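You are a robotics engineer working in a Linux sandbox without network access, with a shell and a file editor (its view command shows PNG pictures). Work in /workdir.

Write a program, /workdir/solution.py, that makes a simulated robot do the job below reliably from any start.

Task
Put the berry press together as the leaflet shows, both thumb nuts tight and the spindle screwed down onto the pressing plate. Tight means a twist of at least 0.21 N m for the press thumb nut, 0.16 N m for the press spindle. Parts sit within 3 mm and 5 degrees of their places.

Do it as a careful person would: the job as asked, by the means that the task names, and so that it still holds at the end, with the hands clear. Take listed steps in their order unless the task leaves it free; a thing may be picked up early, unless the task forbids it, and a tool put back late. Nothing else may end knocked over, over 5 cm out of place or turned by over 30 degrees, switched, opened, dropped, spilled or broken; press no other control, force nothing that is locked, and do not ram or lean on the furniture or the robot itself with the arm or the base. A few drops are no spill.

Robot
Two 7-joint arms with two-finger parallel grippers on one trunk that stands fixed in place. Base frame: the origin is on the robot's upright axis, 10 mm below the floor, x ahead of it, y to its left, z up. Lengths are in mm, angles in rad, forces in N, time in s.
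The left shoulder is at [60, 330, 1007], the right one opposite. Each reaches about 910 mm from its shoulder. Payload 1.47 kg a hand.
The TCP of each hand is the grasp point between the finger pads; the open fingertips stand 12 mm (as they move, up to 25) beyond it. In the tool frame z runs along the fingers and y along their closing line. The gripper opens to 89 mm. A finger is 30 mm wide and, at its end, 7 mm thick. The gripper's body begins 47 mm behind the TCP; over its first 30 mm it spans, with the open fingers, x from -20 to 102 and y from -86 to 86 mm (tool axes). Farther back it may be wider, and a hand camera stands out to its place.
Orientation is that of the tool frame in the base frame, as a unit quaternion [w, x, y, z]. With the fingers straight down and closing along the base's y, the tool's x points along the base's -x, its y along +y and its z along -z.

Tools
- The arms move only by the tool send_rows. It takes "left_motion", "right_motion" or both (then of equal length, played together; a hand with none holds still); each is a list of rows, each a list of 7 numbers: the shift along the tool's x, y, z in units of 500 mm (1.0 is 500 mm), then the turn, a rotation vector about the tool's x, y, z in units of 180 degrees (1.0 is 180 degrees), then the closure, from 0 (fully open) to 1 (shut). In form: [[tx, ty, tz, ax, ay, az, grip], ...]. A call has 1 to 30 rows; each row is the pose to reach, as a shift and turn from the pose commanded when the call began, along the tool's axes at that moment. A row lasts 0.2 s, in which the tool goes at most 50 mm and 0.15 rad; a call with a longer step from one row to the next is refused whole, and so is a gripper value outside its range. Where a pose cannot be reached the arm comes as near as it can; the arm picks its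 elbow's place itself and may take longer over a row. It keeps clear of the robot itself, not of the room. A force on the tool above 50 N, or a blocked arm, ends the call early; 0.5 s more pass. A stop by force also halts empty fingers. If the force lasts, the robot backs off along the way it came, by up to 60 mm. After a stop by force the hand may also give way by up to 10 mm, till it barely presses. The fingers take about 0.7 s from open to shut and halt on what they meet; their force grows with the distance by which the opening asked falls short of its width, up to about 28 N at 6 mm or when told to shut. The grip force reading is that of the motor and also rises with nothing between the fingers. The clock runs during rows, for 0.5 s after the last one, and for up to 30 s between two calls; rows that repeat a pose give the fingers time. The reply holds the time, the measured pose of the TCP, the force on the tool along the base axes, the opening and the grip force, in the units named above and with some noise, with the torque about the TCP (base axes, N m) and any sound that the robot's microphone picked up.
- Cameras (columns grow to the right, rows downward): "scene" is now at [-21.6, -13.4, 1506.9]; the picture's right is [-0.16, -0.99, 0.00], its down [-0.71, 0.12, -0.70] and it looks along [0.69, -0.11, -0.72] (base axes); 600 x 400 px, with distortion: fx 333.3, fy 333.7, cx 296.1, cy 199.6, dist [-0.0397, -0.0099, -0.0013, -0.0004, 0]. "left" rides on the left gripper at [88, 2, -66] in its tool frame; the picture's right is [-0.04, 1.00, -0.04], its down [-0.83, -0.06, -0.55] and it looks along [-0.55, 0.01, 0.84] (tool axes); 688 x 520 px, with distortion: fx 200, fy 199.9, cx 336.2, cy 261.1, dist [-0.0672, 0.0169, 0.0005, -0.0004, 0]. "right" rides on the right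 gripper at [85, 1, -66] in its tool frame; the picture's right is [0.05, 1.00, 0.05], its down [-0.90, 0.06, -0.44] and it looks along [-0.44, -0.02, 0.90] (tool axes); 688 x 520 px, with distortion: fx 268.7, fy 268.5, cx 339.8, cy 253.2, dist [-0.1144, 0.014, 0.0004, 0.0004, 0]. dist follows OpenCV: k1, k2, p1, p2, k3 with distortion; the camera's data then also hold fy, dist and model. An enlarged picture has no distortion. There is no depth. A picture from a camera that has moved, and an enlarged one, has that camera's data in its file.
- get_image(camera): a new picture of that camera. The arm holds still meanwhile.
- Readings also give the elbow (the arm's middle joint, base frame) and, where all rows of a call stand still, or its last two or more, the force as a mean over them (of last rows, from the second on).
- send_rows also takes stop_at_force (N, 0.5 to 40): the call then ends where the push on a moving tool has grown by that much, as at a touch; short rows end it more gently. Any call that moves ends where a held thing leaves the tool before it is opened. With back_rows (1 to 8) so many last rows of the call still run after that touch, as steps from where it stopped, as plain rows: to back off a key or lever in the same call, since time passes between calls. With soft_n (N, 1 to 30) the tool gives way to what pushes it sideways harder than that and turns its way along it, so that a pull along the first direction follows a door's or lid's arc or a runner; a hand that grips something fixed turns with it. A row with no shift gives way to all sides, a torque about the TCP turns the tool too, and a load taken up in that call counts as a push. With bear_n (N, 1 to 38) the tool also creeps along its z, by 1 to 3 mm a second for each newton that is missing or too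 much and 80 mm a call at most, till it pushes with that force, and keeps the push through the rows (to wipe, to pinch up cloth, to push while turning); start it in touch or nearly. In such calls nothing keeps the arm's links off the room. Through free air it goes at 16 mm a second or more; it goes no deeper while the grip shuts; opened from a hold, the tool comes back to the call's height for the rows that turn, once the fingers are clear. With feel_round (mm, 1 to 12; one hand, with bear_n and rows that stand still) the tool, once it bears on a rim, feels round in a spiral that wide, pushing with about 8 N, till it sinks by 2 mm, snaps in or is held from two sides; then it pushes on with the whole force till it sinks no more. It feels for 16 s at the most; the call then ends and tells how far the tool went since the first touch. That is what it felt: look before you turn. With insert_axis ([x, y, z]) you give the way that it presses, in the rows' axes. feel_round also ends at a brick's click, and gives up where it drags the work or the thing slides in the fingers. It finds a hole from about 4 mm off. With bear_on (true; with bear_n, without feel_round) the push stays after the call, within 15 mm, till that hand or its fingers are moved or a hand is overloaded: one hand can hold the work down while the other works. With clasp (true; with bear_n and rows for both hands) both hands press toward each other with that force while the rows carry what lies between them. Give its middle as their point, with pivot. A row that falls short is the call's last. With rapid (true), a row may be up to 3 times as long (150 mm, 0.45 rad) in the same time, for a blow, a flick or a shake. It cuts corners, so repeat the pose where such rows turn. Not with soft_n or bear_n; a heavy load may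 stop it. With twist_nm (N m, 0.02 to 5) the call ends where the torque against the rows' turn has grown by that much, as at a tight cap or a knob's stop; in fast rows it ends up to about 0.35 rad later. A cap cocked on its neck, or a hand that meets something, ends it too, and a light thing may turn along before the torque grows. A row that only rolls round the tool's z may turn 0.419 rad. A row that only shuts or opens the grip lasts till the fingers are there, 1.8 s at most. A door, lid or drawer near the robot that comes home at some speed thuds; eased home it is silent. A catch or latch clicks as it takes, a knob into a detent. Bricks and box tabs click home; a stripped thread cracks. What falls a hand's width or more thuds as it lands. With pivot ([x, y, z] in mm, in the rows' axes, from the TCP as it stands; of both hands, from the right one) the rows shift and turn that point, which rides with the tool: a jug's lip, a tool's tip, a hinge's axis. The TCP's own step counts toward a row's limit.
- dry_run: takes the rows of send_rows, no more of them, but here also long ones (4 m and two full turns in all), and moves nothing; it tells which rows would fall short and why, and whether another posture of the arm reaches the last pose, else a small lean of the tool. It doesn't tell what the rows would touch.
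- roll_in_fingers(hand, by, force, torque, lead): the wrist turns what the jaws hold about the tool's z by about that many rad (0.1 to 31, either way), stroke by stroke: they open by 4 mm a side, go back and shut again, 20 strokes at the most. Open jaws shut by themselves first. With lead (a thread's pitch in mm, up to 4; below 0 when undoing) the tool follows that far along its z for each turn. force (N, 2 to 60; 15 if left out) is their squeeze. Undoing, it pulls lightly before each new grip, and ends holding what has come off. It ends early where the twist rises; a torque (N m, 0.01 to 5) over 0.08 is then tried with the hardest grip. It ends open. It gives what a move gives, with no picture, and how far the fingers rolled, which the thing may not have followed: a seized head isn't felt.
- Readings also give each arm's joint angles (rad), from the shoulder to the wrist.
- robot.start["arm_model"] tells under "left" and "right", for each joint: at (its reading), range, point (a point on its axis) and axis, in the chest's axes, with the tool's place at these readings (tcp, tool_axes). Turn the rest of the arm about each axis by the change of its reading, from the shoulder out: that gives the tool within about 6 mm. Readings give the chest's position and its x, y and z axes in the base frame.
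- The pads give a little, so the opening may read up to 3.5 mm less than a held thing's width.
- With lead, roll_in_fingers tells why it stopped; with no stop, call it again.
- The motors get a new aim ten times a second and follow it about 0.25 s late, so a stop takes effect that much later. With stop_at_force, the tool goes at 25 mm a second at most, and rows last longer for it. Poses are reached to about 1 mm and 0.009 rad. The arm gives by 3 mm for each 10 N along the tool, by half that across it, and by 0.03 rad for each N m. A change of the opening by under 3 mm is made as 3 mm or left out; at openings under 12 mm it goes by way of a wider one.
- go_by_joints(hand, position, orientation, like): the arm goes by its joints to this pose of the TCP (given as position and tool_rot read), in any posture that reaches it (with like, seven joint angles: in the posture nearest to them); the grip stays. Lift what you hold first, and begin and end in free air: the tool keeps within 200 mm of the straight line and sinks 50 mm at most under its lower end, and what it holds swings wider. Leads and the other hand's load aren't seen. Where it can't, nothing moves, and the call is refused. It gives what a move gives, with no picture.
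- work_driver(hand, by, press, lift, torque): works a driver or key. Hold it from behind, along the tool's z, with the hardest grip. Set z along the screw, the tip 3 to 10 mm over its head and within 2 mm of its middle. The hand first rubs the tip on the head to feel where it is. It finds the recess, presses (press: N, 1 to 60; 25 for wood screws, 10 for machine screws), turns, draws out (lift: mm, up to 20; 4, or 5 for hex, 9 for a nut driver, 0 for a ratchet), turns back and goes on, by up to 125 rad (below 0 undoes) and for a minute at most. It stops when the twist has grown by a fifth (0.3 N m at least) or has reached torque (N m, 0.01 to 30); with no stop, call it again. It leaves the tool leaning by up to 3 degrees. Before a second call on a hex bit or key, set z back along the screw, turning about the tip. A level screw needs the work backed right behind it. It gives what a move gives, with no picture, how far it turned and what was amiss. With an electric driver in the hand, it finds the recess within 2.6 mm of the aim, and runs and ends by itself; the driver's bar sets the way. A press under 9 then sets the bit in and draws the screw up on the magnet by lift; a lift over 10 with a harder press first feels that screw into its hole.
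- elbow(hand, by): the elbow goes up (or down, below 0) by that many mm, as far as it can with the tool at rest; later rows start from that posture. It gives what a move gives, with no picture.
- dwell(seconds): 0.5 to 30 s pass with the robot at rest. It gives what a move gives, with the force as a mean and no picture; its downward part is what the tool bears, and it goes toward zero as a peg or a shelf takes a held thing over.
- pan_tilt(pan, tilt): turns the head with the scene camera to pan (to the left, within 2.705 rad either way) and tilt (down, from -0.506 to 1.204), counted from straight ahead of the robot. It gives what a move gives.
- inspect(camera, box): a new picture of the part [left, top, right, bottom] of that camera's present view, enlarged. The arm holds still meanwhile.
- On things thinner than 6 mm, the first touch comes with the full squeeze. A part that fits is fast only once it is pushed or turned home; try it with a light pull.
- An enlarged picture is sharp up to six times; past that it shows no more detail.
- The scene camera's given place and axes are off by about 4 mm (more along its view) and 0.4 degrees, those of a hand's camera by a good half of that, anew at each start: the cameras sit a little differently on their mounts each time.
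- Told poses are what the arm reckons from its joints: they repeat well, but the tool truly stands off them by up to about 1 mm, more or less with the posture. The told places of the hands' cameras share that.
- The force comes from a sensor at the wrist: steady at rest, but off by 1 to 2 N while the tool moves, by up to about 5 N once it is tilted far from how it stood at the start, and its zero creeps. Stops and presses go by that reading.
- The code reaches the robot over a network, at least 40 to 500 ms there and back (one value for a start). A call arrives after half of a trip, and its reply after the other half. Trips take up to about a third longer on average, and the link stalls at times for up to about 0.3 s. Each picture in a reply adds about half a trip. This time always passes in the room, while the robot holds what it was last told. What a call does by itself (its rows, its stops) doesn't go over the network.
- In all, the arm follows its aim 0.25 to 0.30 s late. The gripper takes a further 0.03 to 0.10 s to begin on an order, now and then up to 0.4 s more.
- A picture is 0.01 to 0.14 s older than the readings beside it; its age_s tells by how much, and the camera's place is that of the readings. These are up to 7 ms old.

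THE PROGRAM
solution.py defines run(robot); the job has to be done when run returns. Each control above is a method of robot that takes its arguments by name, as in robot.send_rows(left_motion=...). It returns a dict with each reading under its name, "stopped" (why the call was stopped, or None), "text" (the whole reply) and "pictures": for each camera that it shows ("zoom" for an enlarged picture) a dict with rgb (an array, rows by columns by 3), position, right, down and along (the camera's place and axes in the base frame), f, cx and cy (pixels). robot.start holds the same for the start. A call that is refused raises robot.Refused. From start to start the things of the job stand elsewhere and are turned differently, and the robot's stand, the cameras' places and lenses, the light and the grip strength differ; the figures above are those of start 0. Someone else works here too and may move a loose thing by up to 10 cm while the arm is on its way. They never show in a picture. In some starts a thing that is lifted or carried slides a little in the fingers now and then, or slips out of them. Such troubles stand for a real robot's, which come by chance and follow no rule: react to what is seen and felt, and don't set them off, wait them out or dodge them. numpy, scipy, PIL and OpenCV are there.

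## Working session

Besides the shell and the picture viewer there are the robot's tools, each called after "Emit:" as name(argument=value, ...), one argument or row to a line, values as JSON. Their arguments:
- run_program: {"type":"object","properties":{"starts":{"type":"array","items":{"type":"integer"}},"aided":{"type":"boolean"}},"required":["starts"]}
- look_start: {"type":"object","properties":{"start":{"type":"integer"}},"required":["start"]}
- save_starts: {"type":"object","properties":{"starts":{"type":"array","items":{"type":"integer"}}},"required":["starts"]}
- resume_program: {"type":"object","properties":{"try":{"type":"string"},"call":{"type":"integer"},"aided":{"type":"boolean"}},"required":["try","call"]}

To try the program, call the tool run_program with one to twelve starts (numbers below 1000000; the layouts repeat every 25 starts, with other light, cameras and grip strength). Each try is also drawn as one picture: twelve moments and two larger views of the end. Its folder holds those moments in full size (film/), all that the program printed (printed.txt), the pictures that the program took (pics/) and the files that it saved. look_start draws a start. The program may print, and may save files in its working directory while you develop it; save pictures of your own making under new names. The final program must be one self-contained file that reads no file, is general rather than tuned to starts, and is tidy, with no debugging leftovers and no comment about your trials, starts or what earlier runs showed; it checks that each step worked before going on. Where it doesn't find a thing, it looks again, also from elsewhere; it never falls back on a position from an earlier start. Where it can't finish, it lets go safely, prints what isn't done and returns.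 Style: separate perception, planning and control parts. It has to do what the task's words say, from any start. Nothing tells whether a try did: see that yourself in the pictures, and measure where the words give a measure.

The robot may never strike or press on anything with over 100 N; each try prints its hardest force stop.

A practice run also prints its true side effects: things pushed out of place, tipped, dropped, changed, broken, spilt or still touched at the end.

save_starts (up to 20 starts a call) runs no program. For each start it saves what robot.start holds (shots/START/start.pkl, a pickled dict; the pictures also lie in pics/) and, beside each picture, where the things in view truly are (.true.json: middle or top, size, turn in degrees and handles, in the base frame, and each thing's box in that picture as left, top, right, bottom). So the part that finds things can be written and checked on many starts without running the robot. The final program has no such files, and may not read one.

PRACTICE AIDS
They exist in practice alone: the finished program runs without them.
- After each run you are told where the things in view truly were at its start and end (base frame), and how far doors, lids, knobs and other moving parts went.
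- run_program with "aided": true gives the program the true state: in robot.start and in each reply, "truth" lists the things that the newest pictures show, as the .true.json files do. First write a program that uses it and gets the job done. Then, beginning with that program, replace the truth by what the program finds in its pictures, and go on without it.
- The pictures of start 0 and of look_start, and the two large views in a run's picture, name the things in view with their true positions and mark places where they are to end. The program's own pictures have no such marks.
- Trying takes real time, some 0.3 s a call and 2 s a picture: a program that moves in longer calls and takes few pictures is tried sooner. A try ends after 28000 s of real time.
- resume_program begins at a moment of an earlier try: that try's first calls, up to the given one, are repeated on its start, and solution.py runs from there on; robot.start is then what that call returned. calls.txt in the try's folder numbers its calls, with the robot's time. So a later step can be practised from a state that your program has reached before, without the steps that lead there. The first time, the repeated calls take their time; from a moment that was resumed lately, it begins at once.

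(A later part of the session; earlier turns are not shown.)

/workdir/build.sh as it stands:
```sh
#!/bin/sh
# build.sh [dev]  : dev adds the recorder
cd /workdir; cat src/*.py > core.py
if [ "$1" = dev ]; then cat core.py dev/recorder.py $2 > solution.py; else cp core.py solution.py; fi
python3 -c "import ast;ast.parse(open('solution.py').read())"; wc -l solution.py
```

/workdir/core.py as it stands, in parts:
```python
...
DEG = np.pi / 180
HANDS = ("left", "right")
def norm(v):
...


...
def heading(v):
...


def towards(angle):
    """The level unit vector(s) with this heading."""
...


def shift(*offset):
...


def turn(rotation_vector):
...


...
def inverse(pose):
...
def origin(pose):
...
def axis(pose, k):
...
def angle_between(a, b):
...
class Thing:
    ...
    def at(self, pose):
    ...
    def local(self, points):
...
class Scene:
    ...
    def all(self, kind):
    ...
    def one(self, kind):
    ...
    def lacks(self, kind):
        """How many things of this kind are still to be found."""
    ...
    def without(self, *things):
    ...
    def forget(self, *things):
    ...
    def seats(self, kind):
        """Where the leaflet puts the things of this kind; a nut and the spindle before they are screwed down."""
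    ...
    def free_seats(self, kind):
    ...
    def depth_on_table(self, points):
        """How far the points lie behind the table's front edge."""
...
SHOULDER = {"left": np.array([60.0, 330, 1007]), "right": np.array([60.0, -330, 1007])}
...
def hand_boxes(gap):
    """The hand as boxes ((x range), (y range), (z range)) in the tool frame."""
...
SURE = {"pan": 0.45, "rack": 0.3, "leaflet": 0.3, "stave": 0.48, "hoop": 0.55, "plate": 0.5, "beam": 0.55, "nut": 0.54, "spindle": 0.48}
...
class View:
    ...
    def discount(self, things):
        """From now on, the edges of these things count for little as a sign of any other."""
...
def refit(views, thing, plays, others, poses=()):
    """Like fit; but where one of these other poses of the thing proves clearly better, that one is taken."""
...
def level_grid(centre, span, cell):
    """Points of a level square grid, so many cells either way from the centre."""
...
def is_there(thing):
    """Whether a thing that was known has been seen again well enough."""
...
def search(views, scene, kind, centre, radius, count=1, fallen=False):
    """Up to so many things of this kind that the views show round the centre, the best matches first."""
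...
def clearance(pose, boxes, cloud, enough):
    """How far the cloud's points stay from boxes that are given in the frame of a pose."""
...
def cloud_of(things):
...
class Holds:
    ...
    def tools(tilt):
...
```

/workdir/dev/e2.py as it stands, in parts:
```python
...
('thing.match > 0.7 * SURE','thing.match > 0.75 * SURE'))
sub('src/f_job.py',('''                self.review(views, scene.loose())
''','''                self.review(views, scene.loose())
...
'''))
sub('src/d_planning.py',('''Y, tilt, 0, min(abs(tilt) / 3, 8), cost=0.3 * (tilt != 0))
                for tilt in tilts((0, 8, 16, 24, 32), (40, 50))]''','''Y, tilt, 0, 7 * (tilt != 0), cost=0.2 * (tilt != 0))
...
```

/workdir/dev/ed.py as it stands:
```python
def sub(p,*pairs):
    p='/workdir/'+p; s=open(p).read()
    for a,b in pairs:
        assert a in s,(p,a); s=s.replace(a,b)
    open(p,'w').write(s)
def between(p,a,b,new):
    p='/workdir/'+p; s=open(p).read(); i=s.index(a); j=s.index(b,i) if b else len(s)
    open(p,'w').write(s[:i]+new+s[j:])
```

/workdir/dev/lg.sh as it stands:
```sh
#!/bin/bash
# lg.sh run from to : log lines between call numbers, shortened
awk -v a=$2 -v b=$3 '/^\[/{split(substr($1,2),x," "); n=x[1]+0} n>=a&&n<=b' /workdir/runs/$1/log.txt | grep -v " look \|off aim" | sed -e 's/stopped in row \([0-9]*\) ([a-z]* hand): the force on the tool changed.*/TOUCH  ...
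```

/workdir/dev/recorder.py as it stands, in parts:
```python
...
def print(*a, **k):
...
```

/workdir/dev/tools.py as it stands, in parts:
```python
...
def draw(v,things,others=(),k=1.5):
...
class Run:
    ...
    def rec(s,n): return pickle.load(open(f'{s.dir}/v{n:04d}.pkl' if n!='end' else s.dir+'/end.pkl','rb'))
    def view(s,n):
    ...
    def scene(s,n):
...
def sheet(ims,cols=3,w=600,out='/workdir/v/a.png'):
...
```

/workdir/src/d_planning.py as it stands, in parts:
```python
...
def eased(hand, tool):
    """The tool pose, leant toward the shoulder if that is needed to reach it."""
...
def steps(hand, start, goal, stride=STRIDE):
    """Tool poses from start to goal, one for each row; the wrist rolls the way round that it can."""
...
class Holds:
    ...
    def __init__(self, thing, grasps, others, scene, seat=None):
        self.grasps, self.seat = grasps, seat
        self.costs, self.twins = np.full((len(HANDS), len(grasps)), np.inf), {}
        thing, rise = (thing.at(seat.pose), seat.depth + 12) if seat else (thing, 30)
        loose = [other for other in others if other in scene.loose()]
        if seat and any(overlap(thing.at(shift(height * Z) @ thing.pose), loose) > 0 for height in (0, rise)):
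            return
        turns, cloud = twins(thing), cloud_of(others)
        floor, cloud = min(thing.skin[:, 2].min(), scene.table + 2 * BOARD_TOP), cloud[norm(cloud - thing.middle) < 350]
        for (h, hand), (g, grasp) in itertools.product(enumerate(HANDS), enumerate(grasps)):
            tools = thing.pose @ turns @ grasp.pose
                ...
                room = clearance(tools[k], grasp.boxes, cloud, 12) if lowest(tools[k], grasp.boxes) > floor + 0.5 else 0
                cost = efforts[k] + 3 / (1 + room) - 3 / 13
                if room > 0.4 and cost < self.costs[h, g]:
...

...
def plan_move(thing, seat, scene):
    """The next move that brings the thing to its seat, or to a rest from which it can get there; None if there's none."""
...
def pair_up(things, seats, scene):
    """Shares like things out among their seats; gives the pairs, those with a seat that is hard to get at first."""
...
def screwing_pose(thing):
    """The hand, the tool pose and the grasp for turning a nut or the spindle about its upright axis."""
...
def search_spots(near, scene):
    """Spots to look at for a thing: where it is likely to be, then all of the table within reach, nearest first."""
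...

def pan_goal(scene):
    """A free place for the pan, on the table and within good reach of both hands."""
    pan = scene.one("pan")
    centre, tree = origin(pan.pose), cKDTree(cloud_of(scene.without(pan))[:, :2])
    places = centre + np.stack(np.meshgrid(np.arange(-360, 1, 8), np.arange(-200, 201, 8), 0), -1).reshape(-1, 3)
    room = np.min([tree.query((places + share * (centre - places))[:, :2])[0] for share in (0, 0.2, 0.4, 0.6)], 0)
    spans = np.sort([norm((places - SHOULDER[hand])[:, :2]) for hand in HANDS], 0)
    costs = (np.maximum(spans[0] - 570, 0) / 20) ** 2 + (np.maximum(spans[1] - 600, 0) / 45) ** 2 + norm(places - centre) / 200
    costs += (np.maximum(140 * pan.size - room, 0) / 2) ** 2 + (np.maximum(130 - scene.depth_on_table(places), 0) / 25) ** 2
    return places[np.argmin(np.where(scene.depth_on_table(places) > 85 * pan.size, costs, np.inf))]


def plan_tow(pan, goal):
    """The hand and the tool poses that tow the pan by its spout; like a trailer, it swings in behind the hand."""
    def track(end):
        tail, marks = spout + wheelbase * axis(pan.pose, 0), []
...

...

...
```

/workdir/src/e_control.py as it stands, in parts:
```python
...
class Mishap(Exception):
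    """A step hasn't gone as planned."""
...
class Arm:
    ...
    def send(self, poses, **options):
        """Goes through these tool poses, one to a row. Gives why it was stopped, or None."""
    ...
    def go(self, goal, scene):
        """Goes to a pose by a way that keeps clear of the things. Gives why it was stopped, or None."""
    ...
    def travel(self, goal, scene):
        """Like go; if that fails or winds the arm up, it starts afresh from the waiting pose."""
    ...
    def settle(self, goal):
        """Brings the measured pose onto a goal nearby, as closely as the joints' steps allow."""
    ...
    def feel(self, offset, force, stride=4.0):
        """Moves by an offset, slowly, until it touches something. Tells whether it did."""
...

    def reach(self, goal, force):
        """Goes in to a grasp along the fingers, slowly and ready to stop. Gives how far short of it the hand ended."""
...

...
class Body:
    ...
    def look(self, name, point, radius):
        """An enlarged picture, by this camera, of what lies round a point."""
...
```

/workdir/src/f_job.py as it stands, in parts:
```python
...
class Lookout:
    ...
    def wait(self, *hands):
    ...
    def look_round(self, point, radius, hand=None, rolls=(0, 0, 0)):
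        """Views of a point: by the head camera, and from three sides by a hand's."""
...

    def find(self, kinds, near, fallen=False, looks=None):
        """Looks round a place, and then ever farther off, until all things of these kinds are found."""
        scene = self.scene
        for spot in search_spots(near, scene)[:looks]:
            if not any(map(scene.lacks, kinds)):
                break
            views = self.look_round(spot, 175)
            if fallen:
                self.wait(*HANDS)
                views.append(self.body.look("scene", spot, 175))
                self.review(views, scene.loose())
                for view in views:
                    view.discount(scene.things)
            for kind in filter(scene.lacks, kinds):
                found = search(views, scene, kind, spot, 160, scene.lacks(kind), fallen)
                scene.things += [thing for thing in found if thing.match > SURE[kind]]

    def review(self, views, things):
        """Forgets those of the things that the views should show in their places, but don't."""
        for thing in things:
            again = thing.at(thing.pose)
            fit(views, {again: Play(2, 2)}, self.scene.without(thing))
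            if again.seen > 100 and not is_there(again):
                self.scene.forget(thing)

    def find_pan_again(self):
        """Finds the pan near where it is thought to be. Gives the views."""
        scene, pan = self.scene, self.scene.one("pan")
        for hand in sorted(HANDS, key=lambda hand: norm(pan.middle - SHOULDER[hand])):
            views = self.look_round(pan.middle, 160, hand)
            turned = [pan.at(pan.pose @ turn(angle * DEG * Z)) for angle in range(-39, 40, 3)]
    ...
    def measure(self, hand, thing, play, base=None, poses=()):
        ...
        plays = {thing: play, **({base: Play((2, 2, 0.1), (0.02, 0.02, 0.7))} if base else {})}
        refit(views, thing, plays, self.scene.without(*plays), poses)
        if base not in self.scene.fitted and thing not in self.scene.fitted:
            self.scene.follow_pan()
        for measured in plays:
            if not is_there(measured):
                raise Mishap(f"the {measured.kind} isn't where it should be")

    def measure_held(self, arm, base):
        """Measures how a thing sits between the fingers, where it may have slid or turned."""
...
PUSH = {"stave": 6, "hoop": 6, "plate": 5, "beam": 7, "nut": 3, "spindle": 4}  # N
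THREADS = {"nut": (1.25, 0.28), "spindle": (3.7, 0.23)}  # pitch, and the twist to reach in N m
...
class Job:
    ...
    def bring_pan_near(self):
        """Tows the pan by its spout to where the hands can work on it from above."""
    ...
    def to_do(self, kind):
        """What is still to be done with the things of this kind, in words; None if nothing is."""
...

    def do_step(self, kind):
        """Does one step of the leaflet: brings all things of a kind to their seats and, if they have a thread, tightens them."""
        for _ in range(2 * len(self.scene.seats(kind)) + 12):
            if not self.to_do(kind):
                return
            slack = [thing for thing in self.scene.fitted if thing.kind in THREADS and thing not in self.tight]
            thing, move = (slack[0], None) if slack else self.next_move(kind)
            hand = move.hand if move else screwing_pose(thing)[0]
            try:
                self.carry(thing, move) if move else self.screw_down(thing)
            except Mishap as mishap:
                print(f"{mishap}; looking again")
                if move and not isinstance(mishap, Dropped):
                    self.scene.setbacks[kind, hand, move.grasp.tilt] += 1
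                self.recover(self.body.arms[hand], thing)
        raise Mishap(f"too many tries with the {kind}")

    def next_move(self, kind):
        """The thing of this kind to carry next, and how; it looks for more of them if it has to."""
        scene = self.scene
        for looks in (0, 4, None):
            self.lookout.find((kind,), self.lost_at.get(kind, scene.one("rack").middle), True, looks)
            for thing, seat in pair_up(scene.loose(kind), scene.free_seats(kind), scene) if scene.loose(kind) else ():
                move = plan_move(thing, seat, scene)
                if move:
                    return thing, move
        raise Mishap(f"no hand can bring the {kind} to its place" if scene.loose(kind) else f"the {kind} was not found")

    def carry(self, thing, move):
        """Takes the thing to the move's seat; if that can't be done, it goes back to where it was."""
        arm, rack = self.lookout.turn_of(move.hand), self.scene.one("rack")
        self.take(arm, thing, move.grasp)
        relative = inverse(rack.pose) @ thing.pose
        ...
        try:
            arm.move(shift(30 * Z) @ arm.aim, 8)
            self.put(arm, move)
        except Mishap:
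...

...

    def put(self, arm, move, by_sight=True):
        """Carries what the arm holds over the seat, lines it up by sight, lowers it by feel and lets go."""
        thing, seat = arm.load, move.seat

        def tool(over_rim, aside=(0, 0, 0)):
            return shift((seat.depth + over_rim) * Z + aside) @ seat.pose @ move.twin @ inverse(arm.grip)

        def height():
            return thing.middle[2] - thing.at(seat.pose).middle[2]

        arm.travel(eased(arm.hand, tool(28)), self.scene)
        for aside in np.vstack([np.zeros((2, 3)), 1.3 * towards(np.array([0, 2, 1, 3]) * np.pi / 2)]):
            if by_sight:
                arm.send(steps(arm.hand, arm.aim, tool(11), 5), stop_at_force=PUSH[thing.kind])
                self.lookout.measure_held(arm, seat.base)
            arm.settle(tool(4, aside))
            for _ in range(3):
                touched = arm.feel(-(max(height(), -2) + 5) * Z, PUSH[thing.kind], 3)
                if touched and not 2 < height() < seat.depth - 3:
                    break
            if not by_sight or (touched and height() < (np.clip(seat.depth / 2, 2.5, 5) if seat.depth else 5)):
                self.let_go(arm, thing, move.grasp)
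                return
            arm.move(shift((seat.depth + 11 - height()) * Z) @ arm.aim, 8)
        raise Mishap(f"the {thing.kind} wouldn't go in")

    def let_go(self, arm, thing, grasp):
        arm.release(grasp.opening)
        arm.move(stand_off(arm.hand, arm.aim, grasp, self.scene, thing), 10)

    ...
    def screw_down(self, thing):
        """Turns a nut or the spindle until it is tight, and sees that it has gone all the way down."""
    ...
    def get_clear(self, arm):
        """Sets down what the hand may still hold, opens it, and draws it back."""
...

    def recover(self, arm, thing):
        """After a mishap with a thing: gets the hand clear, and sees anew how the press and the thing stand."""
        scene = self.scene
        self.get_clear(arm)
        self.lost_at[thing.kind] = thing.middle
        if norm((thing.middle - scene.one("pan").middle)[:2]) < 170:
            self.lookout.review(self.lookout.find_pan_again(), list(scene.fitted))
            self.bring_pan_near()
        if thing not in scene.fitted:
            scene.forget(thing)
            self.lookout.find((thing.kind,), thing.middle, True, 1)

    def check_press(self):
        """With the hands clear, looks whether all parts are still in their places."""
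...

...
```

```bash
cd /workdir && dev/lg.sh 023_start8 241 342 150 | grep -v "^\[[0-9]* [0-9]*s\] s [a-z]* [0-9]* \[.*gap \(88\|5[05]\)" | awk '/fit 0/{f=1; next} {print}' | awk '/^ pan/{if(++k>1) next} !/^ pan/{k=0} {print}' | head -70
```

```text
[241 393s] s left 3 {8} [613.6, -90.7, 977.3] F [-0.1, 0.6, -0.1] gap 27.2 
[242 394s] s left 4 {3} [612.8, -90.9, 973.8] F [-0.9, 0.3, -0.3] gap 27.2 TOUCH 4
[243 413s] s left 3 {'bear_n': 4, 'feel_round': 3, 'insert_axis': [-0.12815274440084595, 0.000834395503468699, 0.9917540914393422]} [611.0, -88.9, 966
[243 413s] ROUND [0.9 0.3 4.2] [-0.8 2.3 -3.3] [ 1.5 -3.5 3.3] 18.8 None
[244 414s] s left 3 [608.6, -88.7, 967.8] F [-1.3, -4.4, -16.1] gap 27.2 
[245 416s] s left 16 [616.2, -53.8, 1024.1] F [-0.2, 0.3, 0.4] gap 0.0 stopped in row 4 (left hand): the held thing left the tool; the commanded pose 
[245 416s] PRINT the nut slipped out of the left hand; looking again
[246 417s] s left 2 [616.4, -53.7, 1024.0] F [0.0, 0.5, 0.1] gap 12.1 
[247 418s] s left 4 [612.4, -50.1, 1064.0] F [0.0, 0.3, 0.0] gap 12.1 
[248 423s] s left 20 [435.6, 409.2, 1075.0] F [-0.2, 0.5, 1.0] gap 12.1 
[249 424s] s left 4 [400.9, 500.7, 1076.7] F [0.2, 0.4, -0.1] gap 12.1 
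 pan [ 567.9 -184. 860.4] yaw -13.7 tilt 0.0 s 0.981 m 0.21/668 | err [ -5.1 -29. 12.4] true yaw -104.0 tilt 0
 beam [ 586.8 -160.1 927.7] yaw -13.3 tilt 0.4 s 0.981 m 0.79/450 | err [-0.2 -1.1 0.7] true yaw -103.0 tilt 0
[256 434s] pan_goal 0.0s [563.3 -56.1 746.5]
[261 453s] s left 11 {8} [473.5, -133.1, 795.3] F [-0.2, 0.2, 0.1] gap 50.0 
[262 454s] s left 2 [474.1, -132.1, 795.4] F [-0.1, 2.5, 0.5] gap 23.2 
[263 459s] s left 20 [481.1, -94.7, 799.8] F [-0.5, -0.4, -9.4] gap 23.2 
[264 463s] s left 20 [489.3, -51.8, 803.6] F [0.7, -5.7, -6.0] gap 23.2 
[265 468s] s left 20 [497.0, -7.2, 804.2] F [2.1, -12.1, -8.2] gap 23.6 
[266 472s] s left 20 [504.8, 33.5, 807.6] F [-4.1, -10.8, 3.9] gap 23.6 
[267 475s] s left 2 [504.8, 33.5, 807.6] F [0.0, 0.3, 0.3] gap 49.7 
[268 476s] s left 3 [500.9, 52.4, 860.0] F [0.2, 0.5, 0.1] gap 49.7 
[269 481s] s left 20 [454.0, 258.8, 1074.5] F [0.1, 0.6, 0.8] gap 49.7 
[270 484s] s left 15 [397.1, 503.7, 1079.1] F [-0.4, 0.9, 0.5] gap 49.7 
[271 486s] s left 4 [397.8, 502.2, 1132.6] F [-0.3, 0.8, 0.5] gap 49.7 
[272 487s] s left 2 [397.1, 503.6, 1079.4] F [-0.2, 0.7, 0.8] gap 49.7 
[273 489s] go_by_joints left 0 {'position': [400.0, 500.0, 1130.0], 'orientation': [0.19557052811958217, 0.5711438249732744, 0.784390545343556, -0.142
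[274 490s] go_by_joints left 0 {'position': [400.0, 500.0, 1130.0], 'orientation': [0.19557052811958217, 0.5711438249732744, 0.784390545343556, -0.142
[275 491s] s left 2 [400.3, 499.7, 1077.0] F [-0.1, 0.7, 0.8] gap 49.7 
 pan [553.8 -57.6 860.4] yaw -62.2 tilt 0.0 s 0.981 m 0.22/683 | err [-1.2 14.4 12.4] true yaw -155.0 tilt 0
[285 514s] s left 20 [479.8, 153.0, 1077.7] F [-0.4, 0.6, 0.0] gap 49.7 
[286 517s] s left 15 [509.1, 25.5, 844.9] F [0.2, 0.2, 0.1] gap 49.7 
[287 518s] s left 2 {8} [509.2, 27.0, 845.0] F [-0.1, 0.4, 0.6] gap 49.7 
[288 519s] s left 2 {8} [509.4, 27.0, 845.1] F [0.0, 0.5, 0.4] gap 49.7 
[289 520s] s left 2 {8} [509.8, 26.0, 845.1] F [0.1, 0.4, 0.5] gap 49.7 
[290 522s] s left 11 {8} [512.0, 22.1, 814.8] F [0.2, 0.3, 0.3] gap 49.7 TOUCH 9
[291 524s] s left 3 [507.1, 30.9, 874.1] F [0.1, -0.2, 0.1] gap 49.7 
[292 528s] s left 20 [452.7, 264.8, 1077.5] F [0.1, 0.5, 0.7] gap 49.7 
[293 532s] s left 14 [398.0, 498.8, 1078.2] F [-0.3, 1.0, 0.5] gap 49.7 
 pan [554.9 -74. 860.5] yaw -65.0 tilt 0.0 s 0.981 m 0.77/693 | err [-0.1 -2. 12.5] true yaw -155.0 tilt 0
[303 554s] s left 20 [477.9, 153.0, 1077.5] F [0.1, 0.6, 0.4] gap 49.7 
[304 558s] s left 15 [507.8, 25.9, 844.9] F [0.3, 0.6, 0.3] gap 49.7 
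[305 559s] s left 2 {8} [507.4, 27.7, 844.9] F [0.1, 0.7, 0.3] gap 49.7 
[306 560s] s left 2 {8} [507.4, 26.5, 844.9] F [-0.1, 0.7, 0.3] gap 49.7 
[307 563s] s left 11 {8} [509.9, 21.2, 811.4] F [-1.5, 1.1, 1.8] gap 49.7 TOUCH 10
[308 564s] s left 3 [504.6, 31.4, 870.4] F [-0.1, 0.8, 0.5] gap 49.7 
[309 568s] s left 20 [454.0, 266.0, 1076.9] F [0.2, 0.5, 0.7] gap 49.7 
[310 572s] s left 14 [401.9, 500.9, 1077.5] F [-0.2, 0.7, 0.7] gap 49.7 
 pan [555.1 -73.7 860.5] yaw -64.9 tilt 0.0 s 0.981 m 0.78/690 | err [ 0.1 -1.7 12.5] true yaw -155.0 tilt 0
[320 594s] s left 20 [480.7, 154.2, 1077.1] F [0.1, 1.0, 0.5] gap 49.7 
[321 598s] s left 15 [508.0, 27.2, 844.1] F [-0.1, 0.7, 0.4] gap 49.7 
[322 599s] s left 2 {8} [508.0, 27.5, 844.2] F [-0.2, 0.8, 0.5] gap 49.7 
[323 601s] s left 10 {8} [510.8, 22.8, 813.0] F [-1.0, 1.0, 1.0] gap 49.7 TOUCH 8
[324 603s] s left 3 [505.7, 32.2, 872.3] F [-0.1, 0.5, 0.4] gap 49.7 
[325 607s] s left 20 [452.8, 266.3, 1076.4] F [-0.1, 0.8, 0.3] gap 49.7 
[326 611s] s left 14 [399.7, 500.0, 1075.6] F [0.0, 0.8, 0.6] gap 49.7 
 pan [555.1 -74.2 860.5] yaw -64.9 tilt 0.0 s 0.981 m 0.78/690 | err [ 0.1 -2.2 12.5] true yaw -155.0 tilt 0
 hoop [ 647. -588.6 765.7] yaw -180.0 tilt 0.3 s 0.981 m 0.00/0 | err [-3. 1.4 -3.3] true yaw -94.0 tilt 0
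 plate [ 660.8 -435.9 802.8] yaw -180.0 tilt 0.9 s 0.981 m 0.17/33 | err [-3.2 0.1 -6.2] true yaw -94.0 tilt 0
 stave [680. -9. 808.1] yaw 85.0 tilt 0.8 s 0.981 m 0.27/270 | err [-19. -47. -0.9] true yaw -98.0 tilt 0
 stave [643.4 79. 807. ] yaw -96.0 tilt 0.6 s 0.981 m 0.39/222 | err [-12.6 34. -2. ] true yaw -98.0 tilt 0
 stave [687.7 73.5 806.2] yaw 83.5 tilt 0.8 s 0.981 m 0.35/127 | err [-11.3 35.5 -2.8] true yaw -98.0 tilt 0
 stave [636.2 -4.7 805.8] yaw -95.5 tilt 1.1 s 0.981 m 0.26/285 | err [-19.8 -49.7 -3.2] true yaw -98.0 tilt 0
 stave [556.9 87.7 807. ] yaw 83.4 tilt 0.8 s 0.981 m 0.32/307 | err [-14.1 29.7 -2. ] true yaw 82.0 tilt 5
 stave [600.2 82.6 806.3] yaw 82.9 tilt 1.0 s 0.981 m 0.38/294 | err [29.2 24.6 -2.7] true yaw 82.0 tilt 5
 stave [548. 4.1 807.5] yaw 83.7 tilt 1.3 s 0.981 m 0.28/237 | err [-23. -53.9 -1.5] true yaw 82.0 tilt 5
 stave [571.8 -9.4 807.8] yaw 85.5 tilt 0.1 s 0.981 m 0.26/243 | err [-20.2 -52.4 -1.2] true yaw 84.0 tilt 0
 spindle [539.3 172.3 769.2] yaw 1.8 tilt 65.6 s 0.981 m 0.24/362 | err [-26.7 -46.7 -1.8] true yaw 99.0 tilt 66
 nut [552.5 234.2 753.9] yaw -180.0 tilt 0.6 s 0.981 m 0.25/64 | err [ 2.5 -6.8 -2.1] true yaw 144.0 tilt 0
[342 636s] search 10.0s nut [335, 337, 339, 342]
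```

```bash
cd /workdir && grep "plan_move\|PRINT" runs/023_start6/log.txt | sed 's/ yaw.*err/ err/; s/  */ /g' | cut -c1-170; n=$(grep "PRINT" runs/023_start6/log.txt | head -1 | sed 's/^\[\([0-9]*\).*/\1/'); dev/lg.sh 023_start6 $((n-5)) $((n)) 250; grep "ROUND" runs/023_start6/log.txt | sed -n 3p | cut -c1-30;  dev/lg.sh 023_start6 266 290 170 | awk '/fit 0/{next} {print}'
```

```text
[80 157s] plan_move 0.0s beam [ 626.4 -423.7 770.5] err [ 0.4 -0.7 -1.5] true yaw 91.0 tilt 0 -> right tilt 0 w 29 goal [617.3 -96.6 893.7] on pan
[91 180s] PRINT the beam slipped out of the right hand; looking again
[103 198s] plan_move 0.0s beam [ 621.1 -421.7 771. ] err [ 0.1 0.3 -1. ] true yaw 86.0 tilt 0 -> right tilt 0 w 29 goal [617.3 -96.6 893.7] on pan
[125 246s] plan_move 0.4s nut [720.4 251.8 757.7] err [-0.6 -0.2 -0.3] true yaw -43.0 tilt 0 -> left tilt -8 w 27 goal [639.8 -2.9 920.1] on pan
[281 451s] PRINT the pan isn't where it should be; looking again
[292 467s] plan_move 0.4s nut [722. 252.5 757.8] err [ 0. -0.5 -0.2] true yaw -33.0 tilt 0 -> left tilt -1 w 27 goal [640.6 2.2 920.1] on pan
[299 490s] PRINT the fingers met something on their way to the nut; looking again
[310 505s] plan_move 0.4s nut [722. 252.3 757.7] err [ 0. -0.7 -0.3] true yaw -33.0 tilt 0 -> left tilt 1 w 27 goal [640.6 2.2 920.1] on pan
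[330 548s] PRINT the pan isn't where it should be; looking again
[342 566s] plan_move 0.4s nut [720.9 252. 757.8] err [-0.1 0. -0.2] true yaw -34.0 tilt 0 -> left tilt 8 w 27 goal [641.9 2.3 920.1] on pan
[366 620s] PRINT the pan isn't where it should be; looking again
[378 638s] plan_move 0.4s nut [721.5 252.6 757.9] err [-0.5 -0.4 -0.1] true yaw -34.0 tilt 0 -> left tilt -1 w 27 goal [642.5 2.8 920.1] on pan
[386 662s] PRINT the fingers met something on their way to the nut; looking again
[397 678s] plan_move 0.4s nut [721.4 252.7 757.6] err [-0.6 -0.3 -0.4] true yaw -34.0 tilt 0 -> left tilt 1 w 27 goal [642.5 2.8 920.1] on pan
[421 735s] PRINT the pan isn't where it should be; looking again
[433 754s] plan_move 0.4s nut [720.3 252.4 757.7] err [ 0.3 -0.6 -0.3] true yaw -34.0 tilt 0 -> left tilt -8 w 27 goal [642.8 2.2 920.1] on pan
[456 805s] PRINT the pan isn't where it should be; looking again
[467 822s] plan_move 0.4s nut [721. 252.5 757.4] err [ 0. -0.5 -0.6] true yaw -34.0 tilt 0 -> left tilt 8 w 27 goal [643.3 2. 920.1] on pan
[489 872s] PRINT the pan isn't where it should be; looking again
[501 891s] plan_move 0.4s nut [722.3 251.4 757.5] err [ 0.3 -0.6 -0.5] true yaw -34.0 tilt 0 -> left tilt -1 w 27 goal [643.5 2.4 920.1] on pan
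[522 934s] PRINT the pan isn't where it should be; looking again
[533 951s] plan_move 0.4s nut [721.8 252.1 757.7] err [-0.2 0.1 -0.3] true yaw -34.0 tilt 0 -> left tilt -8 w 27 goal [642.8 3.9 920.1] on pan
[703 1145s] plan_move 0.2s nut [677.8 304.3 747.1] err [-0.2 -0.7 0.1] true yaw 72.0 tilt 0 -> left tilt 16 w 27 goal [ 595.8 -174.2 919.9] on pan
[849 1314s] PRINT Not done: 8 x stave not in place, 1 x hoop not in place, 1 x plate not in place, 1 x spindle not in place
[850 1314s] PRINT real 1599s cpu 170s
[86 172s] s right 2 {8} [626.5, -424.2, 829.4] F [0.2, 0.1, -0.6] gap 47.7 
[87 173s] s right 2 {8} [626.1, -423.6, 830.3] F [0.5, 0.0, -0.8] gap 47.7 
[88 176s] s right 9 {5} [626.9, -424.4, 786.2] F [0.4, 0.2, -0.8] gap 47.7 
[89 177s] s right 2 [627.0, -424.5, 786.6] F [-0.1, 0.4, -0.5] gap 29.6 
[90 178s] s right 4 [626.9, -424.2, 816.7] F [0.3, -0.2, -3.5] gap 29.6 
[91 180s] s right 20 [626.8, -423.0, 933.1] F [0.5, -0.1, -0.6] gap 0.0 stopped in row 5 (right hand): the held thing left the tool; the commanded pose is now the measured one 
[91 180s] PRINT the beam slipped out of the right hand; looking again
[269 431s] ROUND [ 0.6 -2.1  3
[266 419s] s left 3 {8} [647.6, 4.6, 965.7] F [0.0, -0.1, -0.4] gap 25.6 
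[267 420s] s left 3 {8} [643.5, 3.2, 958.1] F [-0.1, -0.3, -0.9] gap 25.6 
[268 422s] s left 4 {3} [643.6, 2.5, 953.6] F [0.2, 0.1, -0.3] gap 25.6 TOUCH 4
[269 431s] s left 3 {'bear_n': 6, 'feel_round': 3, 'insert_axis': [0.049968769519050396, -5.551115123125783e-17, 0.9987507807620237]} [641.6, -1.8, 941.0] F [0.3, -0.4, 0
[269 431s] ROUND [ 0.6 -2.1 3.3] [-1.4 -6.6 -9.3] [ 0.3 -0.4 0.4] 8.8 stopped in row 3 (left hand): it sank and bears again, or is held from two sides; the commanded pose
[270 432s] s left 4 [641.5, -1.9, 965.3] F [0.6, -0.4, -0.6] gap 25.6 
[271 433s] s left 1 [642.9, 4.1, 983.2] F [0.4, -0.2, -0.4] gap 25.6 
[272 434s] s left 4 {3} [642.8, 4.6, 965.9] F [0.0, -0.2, -0.7] gap 25.6 
 nut [639.2 1.9 943. ] yaw -1.0 tilt 2.1 s 0.921 m 0.64/137 | err [ 1.2 -0.1 -3. ] true yaw 146.0 tilt 3
 pan [606.8 -89.2 844.9] yaw -12.6 tilt 0.1 s 0.921 m 0.26/249 | err [ -0.2 -10.2 11.9] true yaw -105.0 tilt 0
[276 440s] s left 20 [696.7, 184.0, 986.7] F [0.6, -0.1, -0.6] gap 25.6 
[277 443s] s left 13 [717.6, 249.9, 828.4] F [0.3, -0.6, -0.3] gap 25.6 
[278 445s] s left 6 {8} [716.6, 250.0, 802.8] F [0.4, -0.2, -0.8] gap 25.6 
[279 448s] s left 10 {3} [716.9, 250.2, 778.2] F [0.9, -0.3, -0.1] gap 25.6 TOUCH 10
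[280 449s] s left 2 [716.9, 250.2, 778.2] F [0.6, -0.2, -0.3] gap 42.8 
[281 451s] s left 5 [717.3, 252.2, 820.1] F [0.6, -0.2, -0.5] gap 42.8 
[281 451s] PRINT the pan isn't where it should be; looking again
[282 452s] s left 2 [717.8, 252.0, 820.3] F [0.6, -0.3, -0.7] gap 54.8 
[283 453s] s left 5 [719.3, 254.2, 860.0] F [0.8, -0.3, -0.2] gap 54.8 
[284 458s] s left 19 [594.3, 182.7, 973.4] F [0.3, -0.1, -0.4] gap 54.8 
[286 460s] s left 7 [638.8, 260.2, 1003.3] F [0.9, 0.4, 0.0] gap 54.8 
[288 462s] s left 7 [614.3, 346.4, 974.0] F [2.2, 0.8, -0.8] gap 54.8 
[290 466s] s left 14 [399.0, 499.0, 1077.1] F [1.6, 0.2, -0.4] gap 54.8 
```

```bash
cd /workdir && dev/lg.sh 023_start6 296 299 150;  dev/lg.sh 023_start6 384 386 150; cd dev; cat > q5.py <<'EOF'
from tools import *
ims=[]
for run,n in (('023_start6',297),('022_start4',390)):
    r=Run(run); n=max(k for k in r.ns if k<=n and r.rec(k)['name']=='left'); v=r.view(n); sc=r.scene(n); T=v.tools['left']; nut=min(sc.all('nut'),key=lambda t:norm(t.middle-v.point))
    rack=sc.one('rack'); print(n,'tool',rack.local(origin(T)),'x head',np.degrees(heading(axis(T,0))-heading(axis(rack.pose,0))),'nut',rack.local(nut.middle))
    for d in (15,20,25,30,42):
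        B=hand_boxes(29.5*sc.size+16); print(d,[round(clearance(T@shift(d*Z),B[[k]],cloud_of(sc.without(nut)),20),1).item() for k in (0,1,2,3,5,6,7,8)])
    ims.append(draw(v,[rack,nut],[],1))
sheet(ims,2,600)
EOF
python3 q5.py
```

```text
[297 486s] refit 0.0s [295, 296, 297]
 nut [723.3 252. 757.3] yaw -180.0 tilt 0.2 s 0.921 m 0.66/140 | err [ 1.3 -1. -0.7] true yaw -33.0 tilt 0
[298 488s] s left 2 {8} [720.2, 256.9, 820.2] F [0.4, -0.5, -0.1] gap 43.3 
[299 490s] s left 9 {5} [719.8, 257.1, 806.5] F [-0.6, 0.0, 1.5] gap 43.3 TOUCH 6
[299 490s] PRINT the fingers met something on their way to the nut; looking again
[384 659s] s left 2 {8} [719.1, 257.7, 820.7] F [0.7, -0.3, -0.4] gap 42.8 
[385 660s] s left 2 {8} [719.9, 256.6, 819.4] F [0.1, -0.1, -0.2] gap 42.8 
[386 662s] s left 9 {5} [719.9, 257.2, 806.4] F [-0.4, 0.4, 1.6] gap 42.4 TOUCH 6
[386 662s] PRINT the fingers met something on their way to the nut; looking again
295 tool [138.6 123.6  89.7] x head -56.863728449029125 nut [141.8 118.   21.7]
15 [20.0, 20.0, 20.0, 19.7, 0.9, 10.7, 20.0, 20.0]
20 [20.0, 20.0, 20.0, 19.7, 0.8, 7.5, 20.0, 20.0]
25 [19.7, 20.0, 20.0, 19.7, 0.8, 6.8, 20.0, 20.0]
30 [18.5, 20.0, 20.0, 19.7, 0.8, 6.8, 20.0, 20.0]
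42 [6.5, 14.5, 20.0, 19.7, 0.8, 6.8, 9.5, 20.0]
388 tool [75.2 93.7 83.3] x head -95.28526974523953 nut [75.5 90.9 18.1]
15 [11.6, 20.0, 20.0, 20.0, 10.2, 19.7, 20.0, 20.0]
20 [7.9, 17.7, 20.0, 20.0, 5.4, 15.2, 20.0, 20.0]
25 [6.5, 14.6, 20.0, 20.0, 2.0, 11.3, 20.0, 20.0]
30 [6.4, 12.8, 20.0, 20.0, 1.8, 8.5, 20.0, 20.0]
42 [3.2, 11.2, 20.0, 20.0, 1.4, 7.7, 19.2, 20.0]
```

View /workdir/v/a.png

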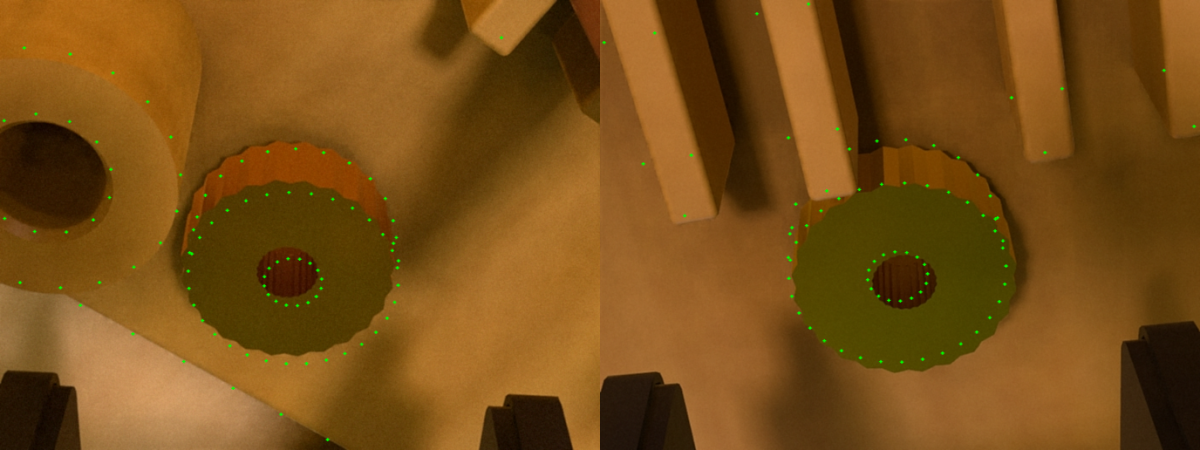

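```bash
cd /workdir/dev
cat > e3.py <<'EOF'
from ed import *
sub('src/d_planning.py',('cost = efforts[k] + 3 / (1 + room) - 3 / 13','cost = efforts[k] + 5 / (1 + room) - 5 / 13'))
between('src/d_planning.py','def pan_goal','def plan_tow','''def pan_goal(scene):
    """A free place for the pan in the direction of its spout, on the table and within good reach of both hands."""
    pan = scene.one("pan")
    centre, tree = origin(pan.pose), cKDTree(cloud_of(scene.without(pan, *scene.fitted))[:, :2])
    places = centre + level_grid(np.zeros(3), 45, 8).reshape(-1, 3)
    places = places[(angle_between(centre - places, axis(pan.pose, 0) + X) < 35 * DEG) & (scene.depth_on_table(places) > 85 * pan.size)]
    places = np.vstack([centre, places])
    room = np.min([tree.query((places + share * (centre - places))[:, :2])[0] for share in (0, 0.2, 0.4, 0.6)], 0)
    spans = np.sort([norm((places - SHOULDER[hand])[:, :2]) for hand in HANDS], 0)
    costs = (np.maximum(spans[0] - 570, 0) / 20) ** 2 + (np.maximum(spans[1] - 600, 0) / 45) ** 2 + norm(places - centre) / 200
    costs += (np.maximum(140 * pan.size - room, 0) / 2) ** 2 + (np.maximum(130 - scene.depth_on_table(places), 0) / 25) ** 2
    return places[np.argmin(costs)]


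''')
sub('src/e_control.py',('''    def reach(self''','''    def feel_round(self, width):
        """Bears on a rim with what it holds, and feels round until that sinks in."""
        self.send([self.aim] * 3, bear_n=4, feel_round=width, insert_axis=(-self.aim[2, :3]).tolist())
        self.aim = self.pose

    def lift(self, height):
        """Raises what it holds by so much. Tells whether that came freely."""
        return not self.feel(height * Z, 10, 5)

    def reach(self'''))
between('src/f_job.py','    def find(self','    def review','''    def find(self, kinds, near, fallen=False, looks=None):
        """Looks round a place, and then ever farther off, until all things of these kinds are found."""
        for spot in search_spots(near, self.scene)[:looks]:
            if not any(map(self.scene.lacks, kinds)):
                break
            views = self.look_round(spot, 175)
            if fallen:
                self.wait(*HANDS)
                self.take_stock(views + [self.body.look("scene", spot, 175)], spot)
            else:
                self.pick_out(views, kinds, spot)

    def pick_out(self, views, kinds, spot, fallen=False):
        for kind in filter(self.scene.lacks, kinds):
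            found = search(views, self.scene, kind, spot, 160, self.scene.lacks(kind), fallen)
            self.scene.things += [thing for thing in found if thing.match > SURE[kind]]

    def take_stock(self, views, spot):
        """Sees which things round a spot have left their places, and looks there for all that are missing."""
        scene, rack = self.scene, self.scene.one("rack")
        self.review(views, [rack] + scene.loose())
        self.pick_out(views, ["rack"], spot)
        scene.things += [rack] * scene.lacks("rack")
        for fallen, kind in itertools.product((False, True), ("hoop", "plate", "beam", "spindle", "stave", "nut")):
            if scene.lacks(kind):
                for view in views:
                    view.discount(scene.things)
                self.pick_out(views, [kind], spot, fallen)

''')
sub('src/f_job.py',('''        refit(views, thing, plays, self.scene.without(*plays), poses)
''','''        refit(views, thing, plays, self.scene.without(*plays), poses)
        if base and not is_there(base):
            nudged = [shift(offset) @ base.pose @ turn(angle * DEG * Z)
                      for offset in level_grid(np.zeros(3), 8, 2).reshape(-1, 3) for angle in np.arange(-6, 7, 1.5)]
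            refit(views, base, plays, self.scene.without(*plays), np.array(nudged))
'''),
('''            arm.move(shift(30 * Z) @ arm.aim, 8)
            self.put''','''            if not arm.lift(30):
                self.let_go(arm, thing, move.grasp)
                raise Mishap(f"the {thing.kind} is stuck")
            self.put'''))
between('src/f_job.py','    def do_step','    def carry','''    def do_step(self, kind):
        """Does one step of the leaflet: brings all things of a kind to their seats and, if they have a thread, tightens them."""
        for _ in range(2 * len(self.scene.seats(kind)) + 14):
            if not self.to_do(kind):
                return
            slack = [thing for thing in self.scene.fitted if thing.kind in THREADS and thing not in self.tight]
            thing, move = (slack[0], None) if slack else self.next_move(kind)
            hand = move.hand if move else screwing_pose(thing)[0]
            try:
                self.carry(thing, move) if move else self.screw_down(thing)
            except Mishap as mishap:
                print(f"{mishap}; looking again")
                if move and not isinstance(mishap, Dropped):
                    self.scene.setbacks[kind, hand, move.grasp.tilt] += 1
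                self.recover(self.body.arms[hand], thing)
        raise Mishap(f"too many tries with the {kind}")

    def next_move(self, kind):
        """The thing of this kind to carry next, and how. Where there's none, or no way to take it, it looks again."""
        scene = self.scene
        for looks in (0, 1, 4, None):
            self.lookout.find((kind,), self.lost_at.get(kind, scene.one("rack").middle), True, looks)
            loose = scene.loose(kind)
            for thing, seat in pair_up(loose, scene.free_seats(kind), scene) if loose else ():
                move = plan_move(thing, seat, scene)
                if move:
                    return thing, move
                self.lost_at[kind] = thing.middle
            scene.forget(*loose)
        raise Mishap(f"no hand can bring the {kind} to its place" if loose else f"the {kind} was not found")

''')
between('src/f_job.py','    def put(self','    def let_go','''    def put(self, arm, move, by_sight=True):
        """Carries what the arm holds over the seat, lines it up by sight, lowers it by feel and lets go."""
        thing, seat = arm.load, move.seat
        deep_enough = np.clip(seat.depth / 2, 2, 5) if seat.depth else 5

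        def tool(over_rim, aside=(0, 0, 0)):
            return shift((seat.depth + over_rim) * Z + aside) @ seat.pose @ move.twin @ inverse(arm.grip)

        def offset():
            return thing.middle - thing.at(seat.pose).middle

        arm.travel(eased(arm.hand, tool(28)), self.scene)
        for aside in np.vstack([np.zeros((2, 3)), 1.5 * towards(np.array([2, 0, 1, 3]) * np.pi / 2)]):
            if by_sight:
                arm.send(steps(arm.hand, arm.aim, tool(11), 5), stop_at_force=PUSH[thing.kind])
                self.lookout.measure_held(arm, seat.base)
            arm.settle(tool(4, aside))
            for _ in range(3):
                touched = arm.feel(-(max(offset()[2], -2) + 5) * Z, PUSH[thing.kind], 3)
                if touched and not 2 < offset()[2] < seat.depth - 3:
                    break
            if by_sight and thing.kind in THREADS and deep_enough <= offset()[2] < seat.depth + 3:
                arm.feel_round(2.5)
            if not by_sight or (touched and offset()[2] < deep_enough) or not arm.lift(seat.depth + 11 - offset()[2]):
                self.let_go(arm, thing, move.grasp)
                return
        raise Mishap(f"the {thing.kind} wouldn't go in")

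''')
between('src/f_job.py','    def recover','    def check_press','''    def recover(self, arm, thing):
        """After a mishap with a thing: gets the hand clear, and sees anew how the press and the thing stand."""
        self.get_clear(arm)
        self.lost_at[thing.kind] = thing.middle
        if thing not in self.scene.fitted:
            self.scene.forget(thing)
        self.lookout.review(self.lookout.find_pan_again(), list(self.scene.fitted))
        self.lookout.find((thing.kind,), thing.middle, True, 1)
        self.bring_pan_near()

''')
EOF
python3 e3.py; cd ..; ./build.sh dev; n=$(grep "PRINT" runs/023_start1/log.txt | head -1 | sed 's/^\[\([0-9]*\).*/\1/'); dev/lg.sh 023_start1 $((n-1)) $((n+25)) 140 | grep -v "fit 0\|^ pan"
```

```text
1887 solution.py
 nut [ 586.4 -176.2 935.5] yaw -146.5 tilt 0.7 s 0.928 m 0.61/102 | err [0.4 0.8 0.5] true yaw -158.0 tilt 5
[235 430s] s left 20 [592.0, -107.2, 985.9] F [0.2, 0.0, -0.2] gap 0.0 stopped in row 4 (left hand): the held thing left the tool; the comma
[235 430s] PRINT the nut slipped out of the left hand; looking again
[236 431s] s left 2 [592.2, -107.3, 986.2] F [0.0, 0.0, -0.2] gap 12.0 
[237 433s] s left 4 [584.4, -99.0, 1023.7] F [0.1, 0.3, -0.5] gap 12.0 
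[238 438s] s left 20 [430.5, 400.3, 1067.9] F [0.0, 0.0, -0.3] gap 12.0 
[239 440s] s left 4 [399.6, 499.5, 1076.3] F [0.4, 0.2, -0.3] gap 12.0 
[240 441s] s left 2 [399.5, 499.6, 1076.3] F [-0.1, 0.3, -0.3] gap 88.4 
[241 446s] s right 16 [528.9, -193.9, 1056.1] F [0.2, 0.4, 0.2] gap 88.9 
[243 448s] s right 7 [521.8, -105.1, 1081.7] F [0.1, 0.5, 0.3] gap 88.9 
[245 451s] s right 7 [453.9, -47.2, 1050.3] F [0.2, 0.2, -0.1] gap 88.9 
 beam [ 602.3 -100.3 901.8] yaw -10.6 tilt 0.2 s 0.928 m 0.81/462 | err [ 0.3 0.7 -0.2] true yaw 79.0 tilt 0
[246 451s] pan_goal 0.0s [585.6 67. 732.7]
[247 458s] s right 20 [415.0, -370.8, 1069.9] F [0.2, 0.9, -0.2] gap 88.9 
[248 460s] s right 8 [400.2, -499.8, 1077.2] F [0.2, 0.9, -0.1] gap 88.9 
[249 462s] s left 4 [399.5, 499.4, 1129.7] F [0.2, 0.5, -0.5] gap 50.4 
[250 463s] s left 2 [399.8, 499.7, 1076.3] F [0.0, 0.3, 0.1] gap 50.4 
[251 465s] go_by_joints left 0 {'position': [400.0, 500.0, 1130.0], 'orientation': [0.19414027198996645, 0.5789400546803362, 0.7786541013288
[252 469s] go_by_joints left 0 {'position': [484.73732834653305, -78.6713318540069, 1130.0], 'orientation': [0.008203819938059386, 0.9917716
[252 469s] PRINT Stopping: the left arm was stopped: it has no clear way
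[253 470s] s left 2 [484.8, -78.7, 1129.5] F [0.2, 0.1, -0.2] gap 62.4 
[254 472s] s left 5 [477.9, -77.4, 1168.7] F [0.1, 0.0, -0.4] gap 62.4 
[255 477s] s left 20 [400.2, 500.2, 1075.9] F [0.6, 0.3, -0.5] gap 62.4 
[256 478s] s left 2 [399.9, 500.3, 1075.9] F [0.2, 0.4, -0.4] gap 88.4 
[257 480s] s right 2 [399.8, -500.7, 1077.3] F [0.0, 0.6, 0.0] gap 88.9 
[258 481s] s right 4 [392.0, -518.2, 1113.0] F [-0.1, 0.6, -0.2] gap 88.9 
[259 483s] s right 2 [399.8, -500.4, 1077.2] F [0.0, 0.8, 0.1] gap 88.9 
[259 483s] PRINT Not done: 8 x stave not in place, 1 x hoop not in place, 1 x plate not in place, 2 x nut not in place, 1 x spindle not in p
[260 483s] END [('s pan', [589.0, -99.0, 828.0], -101.0, 0), ('stave', [567.0, 205.0, 791.0], 92.0, 0), ('stave', [572.0, 126.0, 791.0], -85
[260 483s] PRINT real 507s cpu 35s
```

```bash
cd /workdir && grep -n "def take_stock\|def feel_round\|def lift\|def line_up\|def discount\|def recover" src/*.py && sed -n '/    def recover/,$p' src/f_job.py
```

```text
src/c_perception.py:114:    def discount(self, things):
src/c_perception.py:226:def line_up(view, thing, others):
src/e_control.py:103:    def feel_round(self, width):
src/e_control.py:108:    def lift(self, height):
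src/f_job.py:117:    def take_stock(self, views, spot):
src/f_job.py:367:    def recover(self, arm, thing):
    def recover(self, arm, thing):
        """After a mishap with a thing: gets the hand clear, and sees anew how the press and the thing stand."""
        self.get_clear(arm)
        self.lost_at[thing.kind] = thing.middle
        if thing not in self.scene.fitted:
            self.scene.forget(thing)
        self.lookout.review(self.lookout.find_pan_again(), list(self.scene.fitted))
        self.lookout.find((thing.kind,), thing.middle, True, 1)
        self.bring_pan_near()

    def check_press(self):
        """With the hands clear, looks whether all parts are still in their places."""
        self.lookout.review(self.lookout.find_pan_again(), list(self.scene.fitted))
        self.lookout.wait(*HANDS)

    def give_up(self):
        for hand, arm in self.body.arms.items():
            with contextlib.suppress(Mishap):
                self.get_clear(arm)
                self.lookout.wait(hand)


def run(robot):
    job = Job(robot)
    try:
        job.survey()
        for kind in PARTS:
            job.do_step(kind)
        job.check_press()
    except Mishap as mishap:
        print(f"Stopping: {mishap}")
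        job.give_up()
    left = list(filter(None, map(job.to_do, PARTS)))
    print(f"Not done: {', '.join(left)}" if left else "The press is together, with the nuts and the spindle tight.")
```

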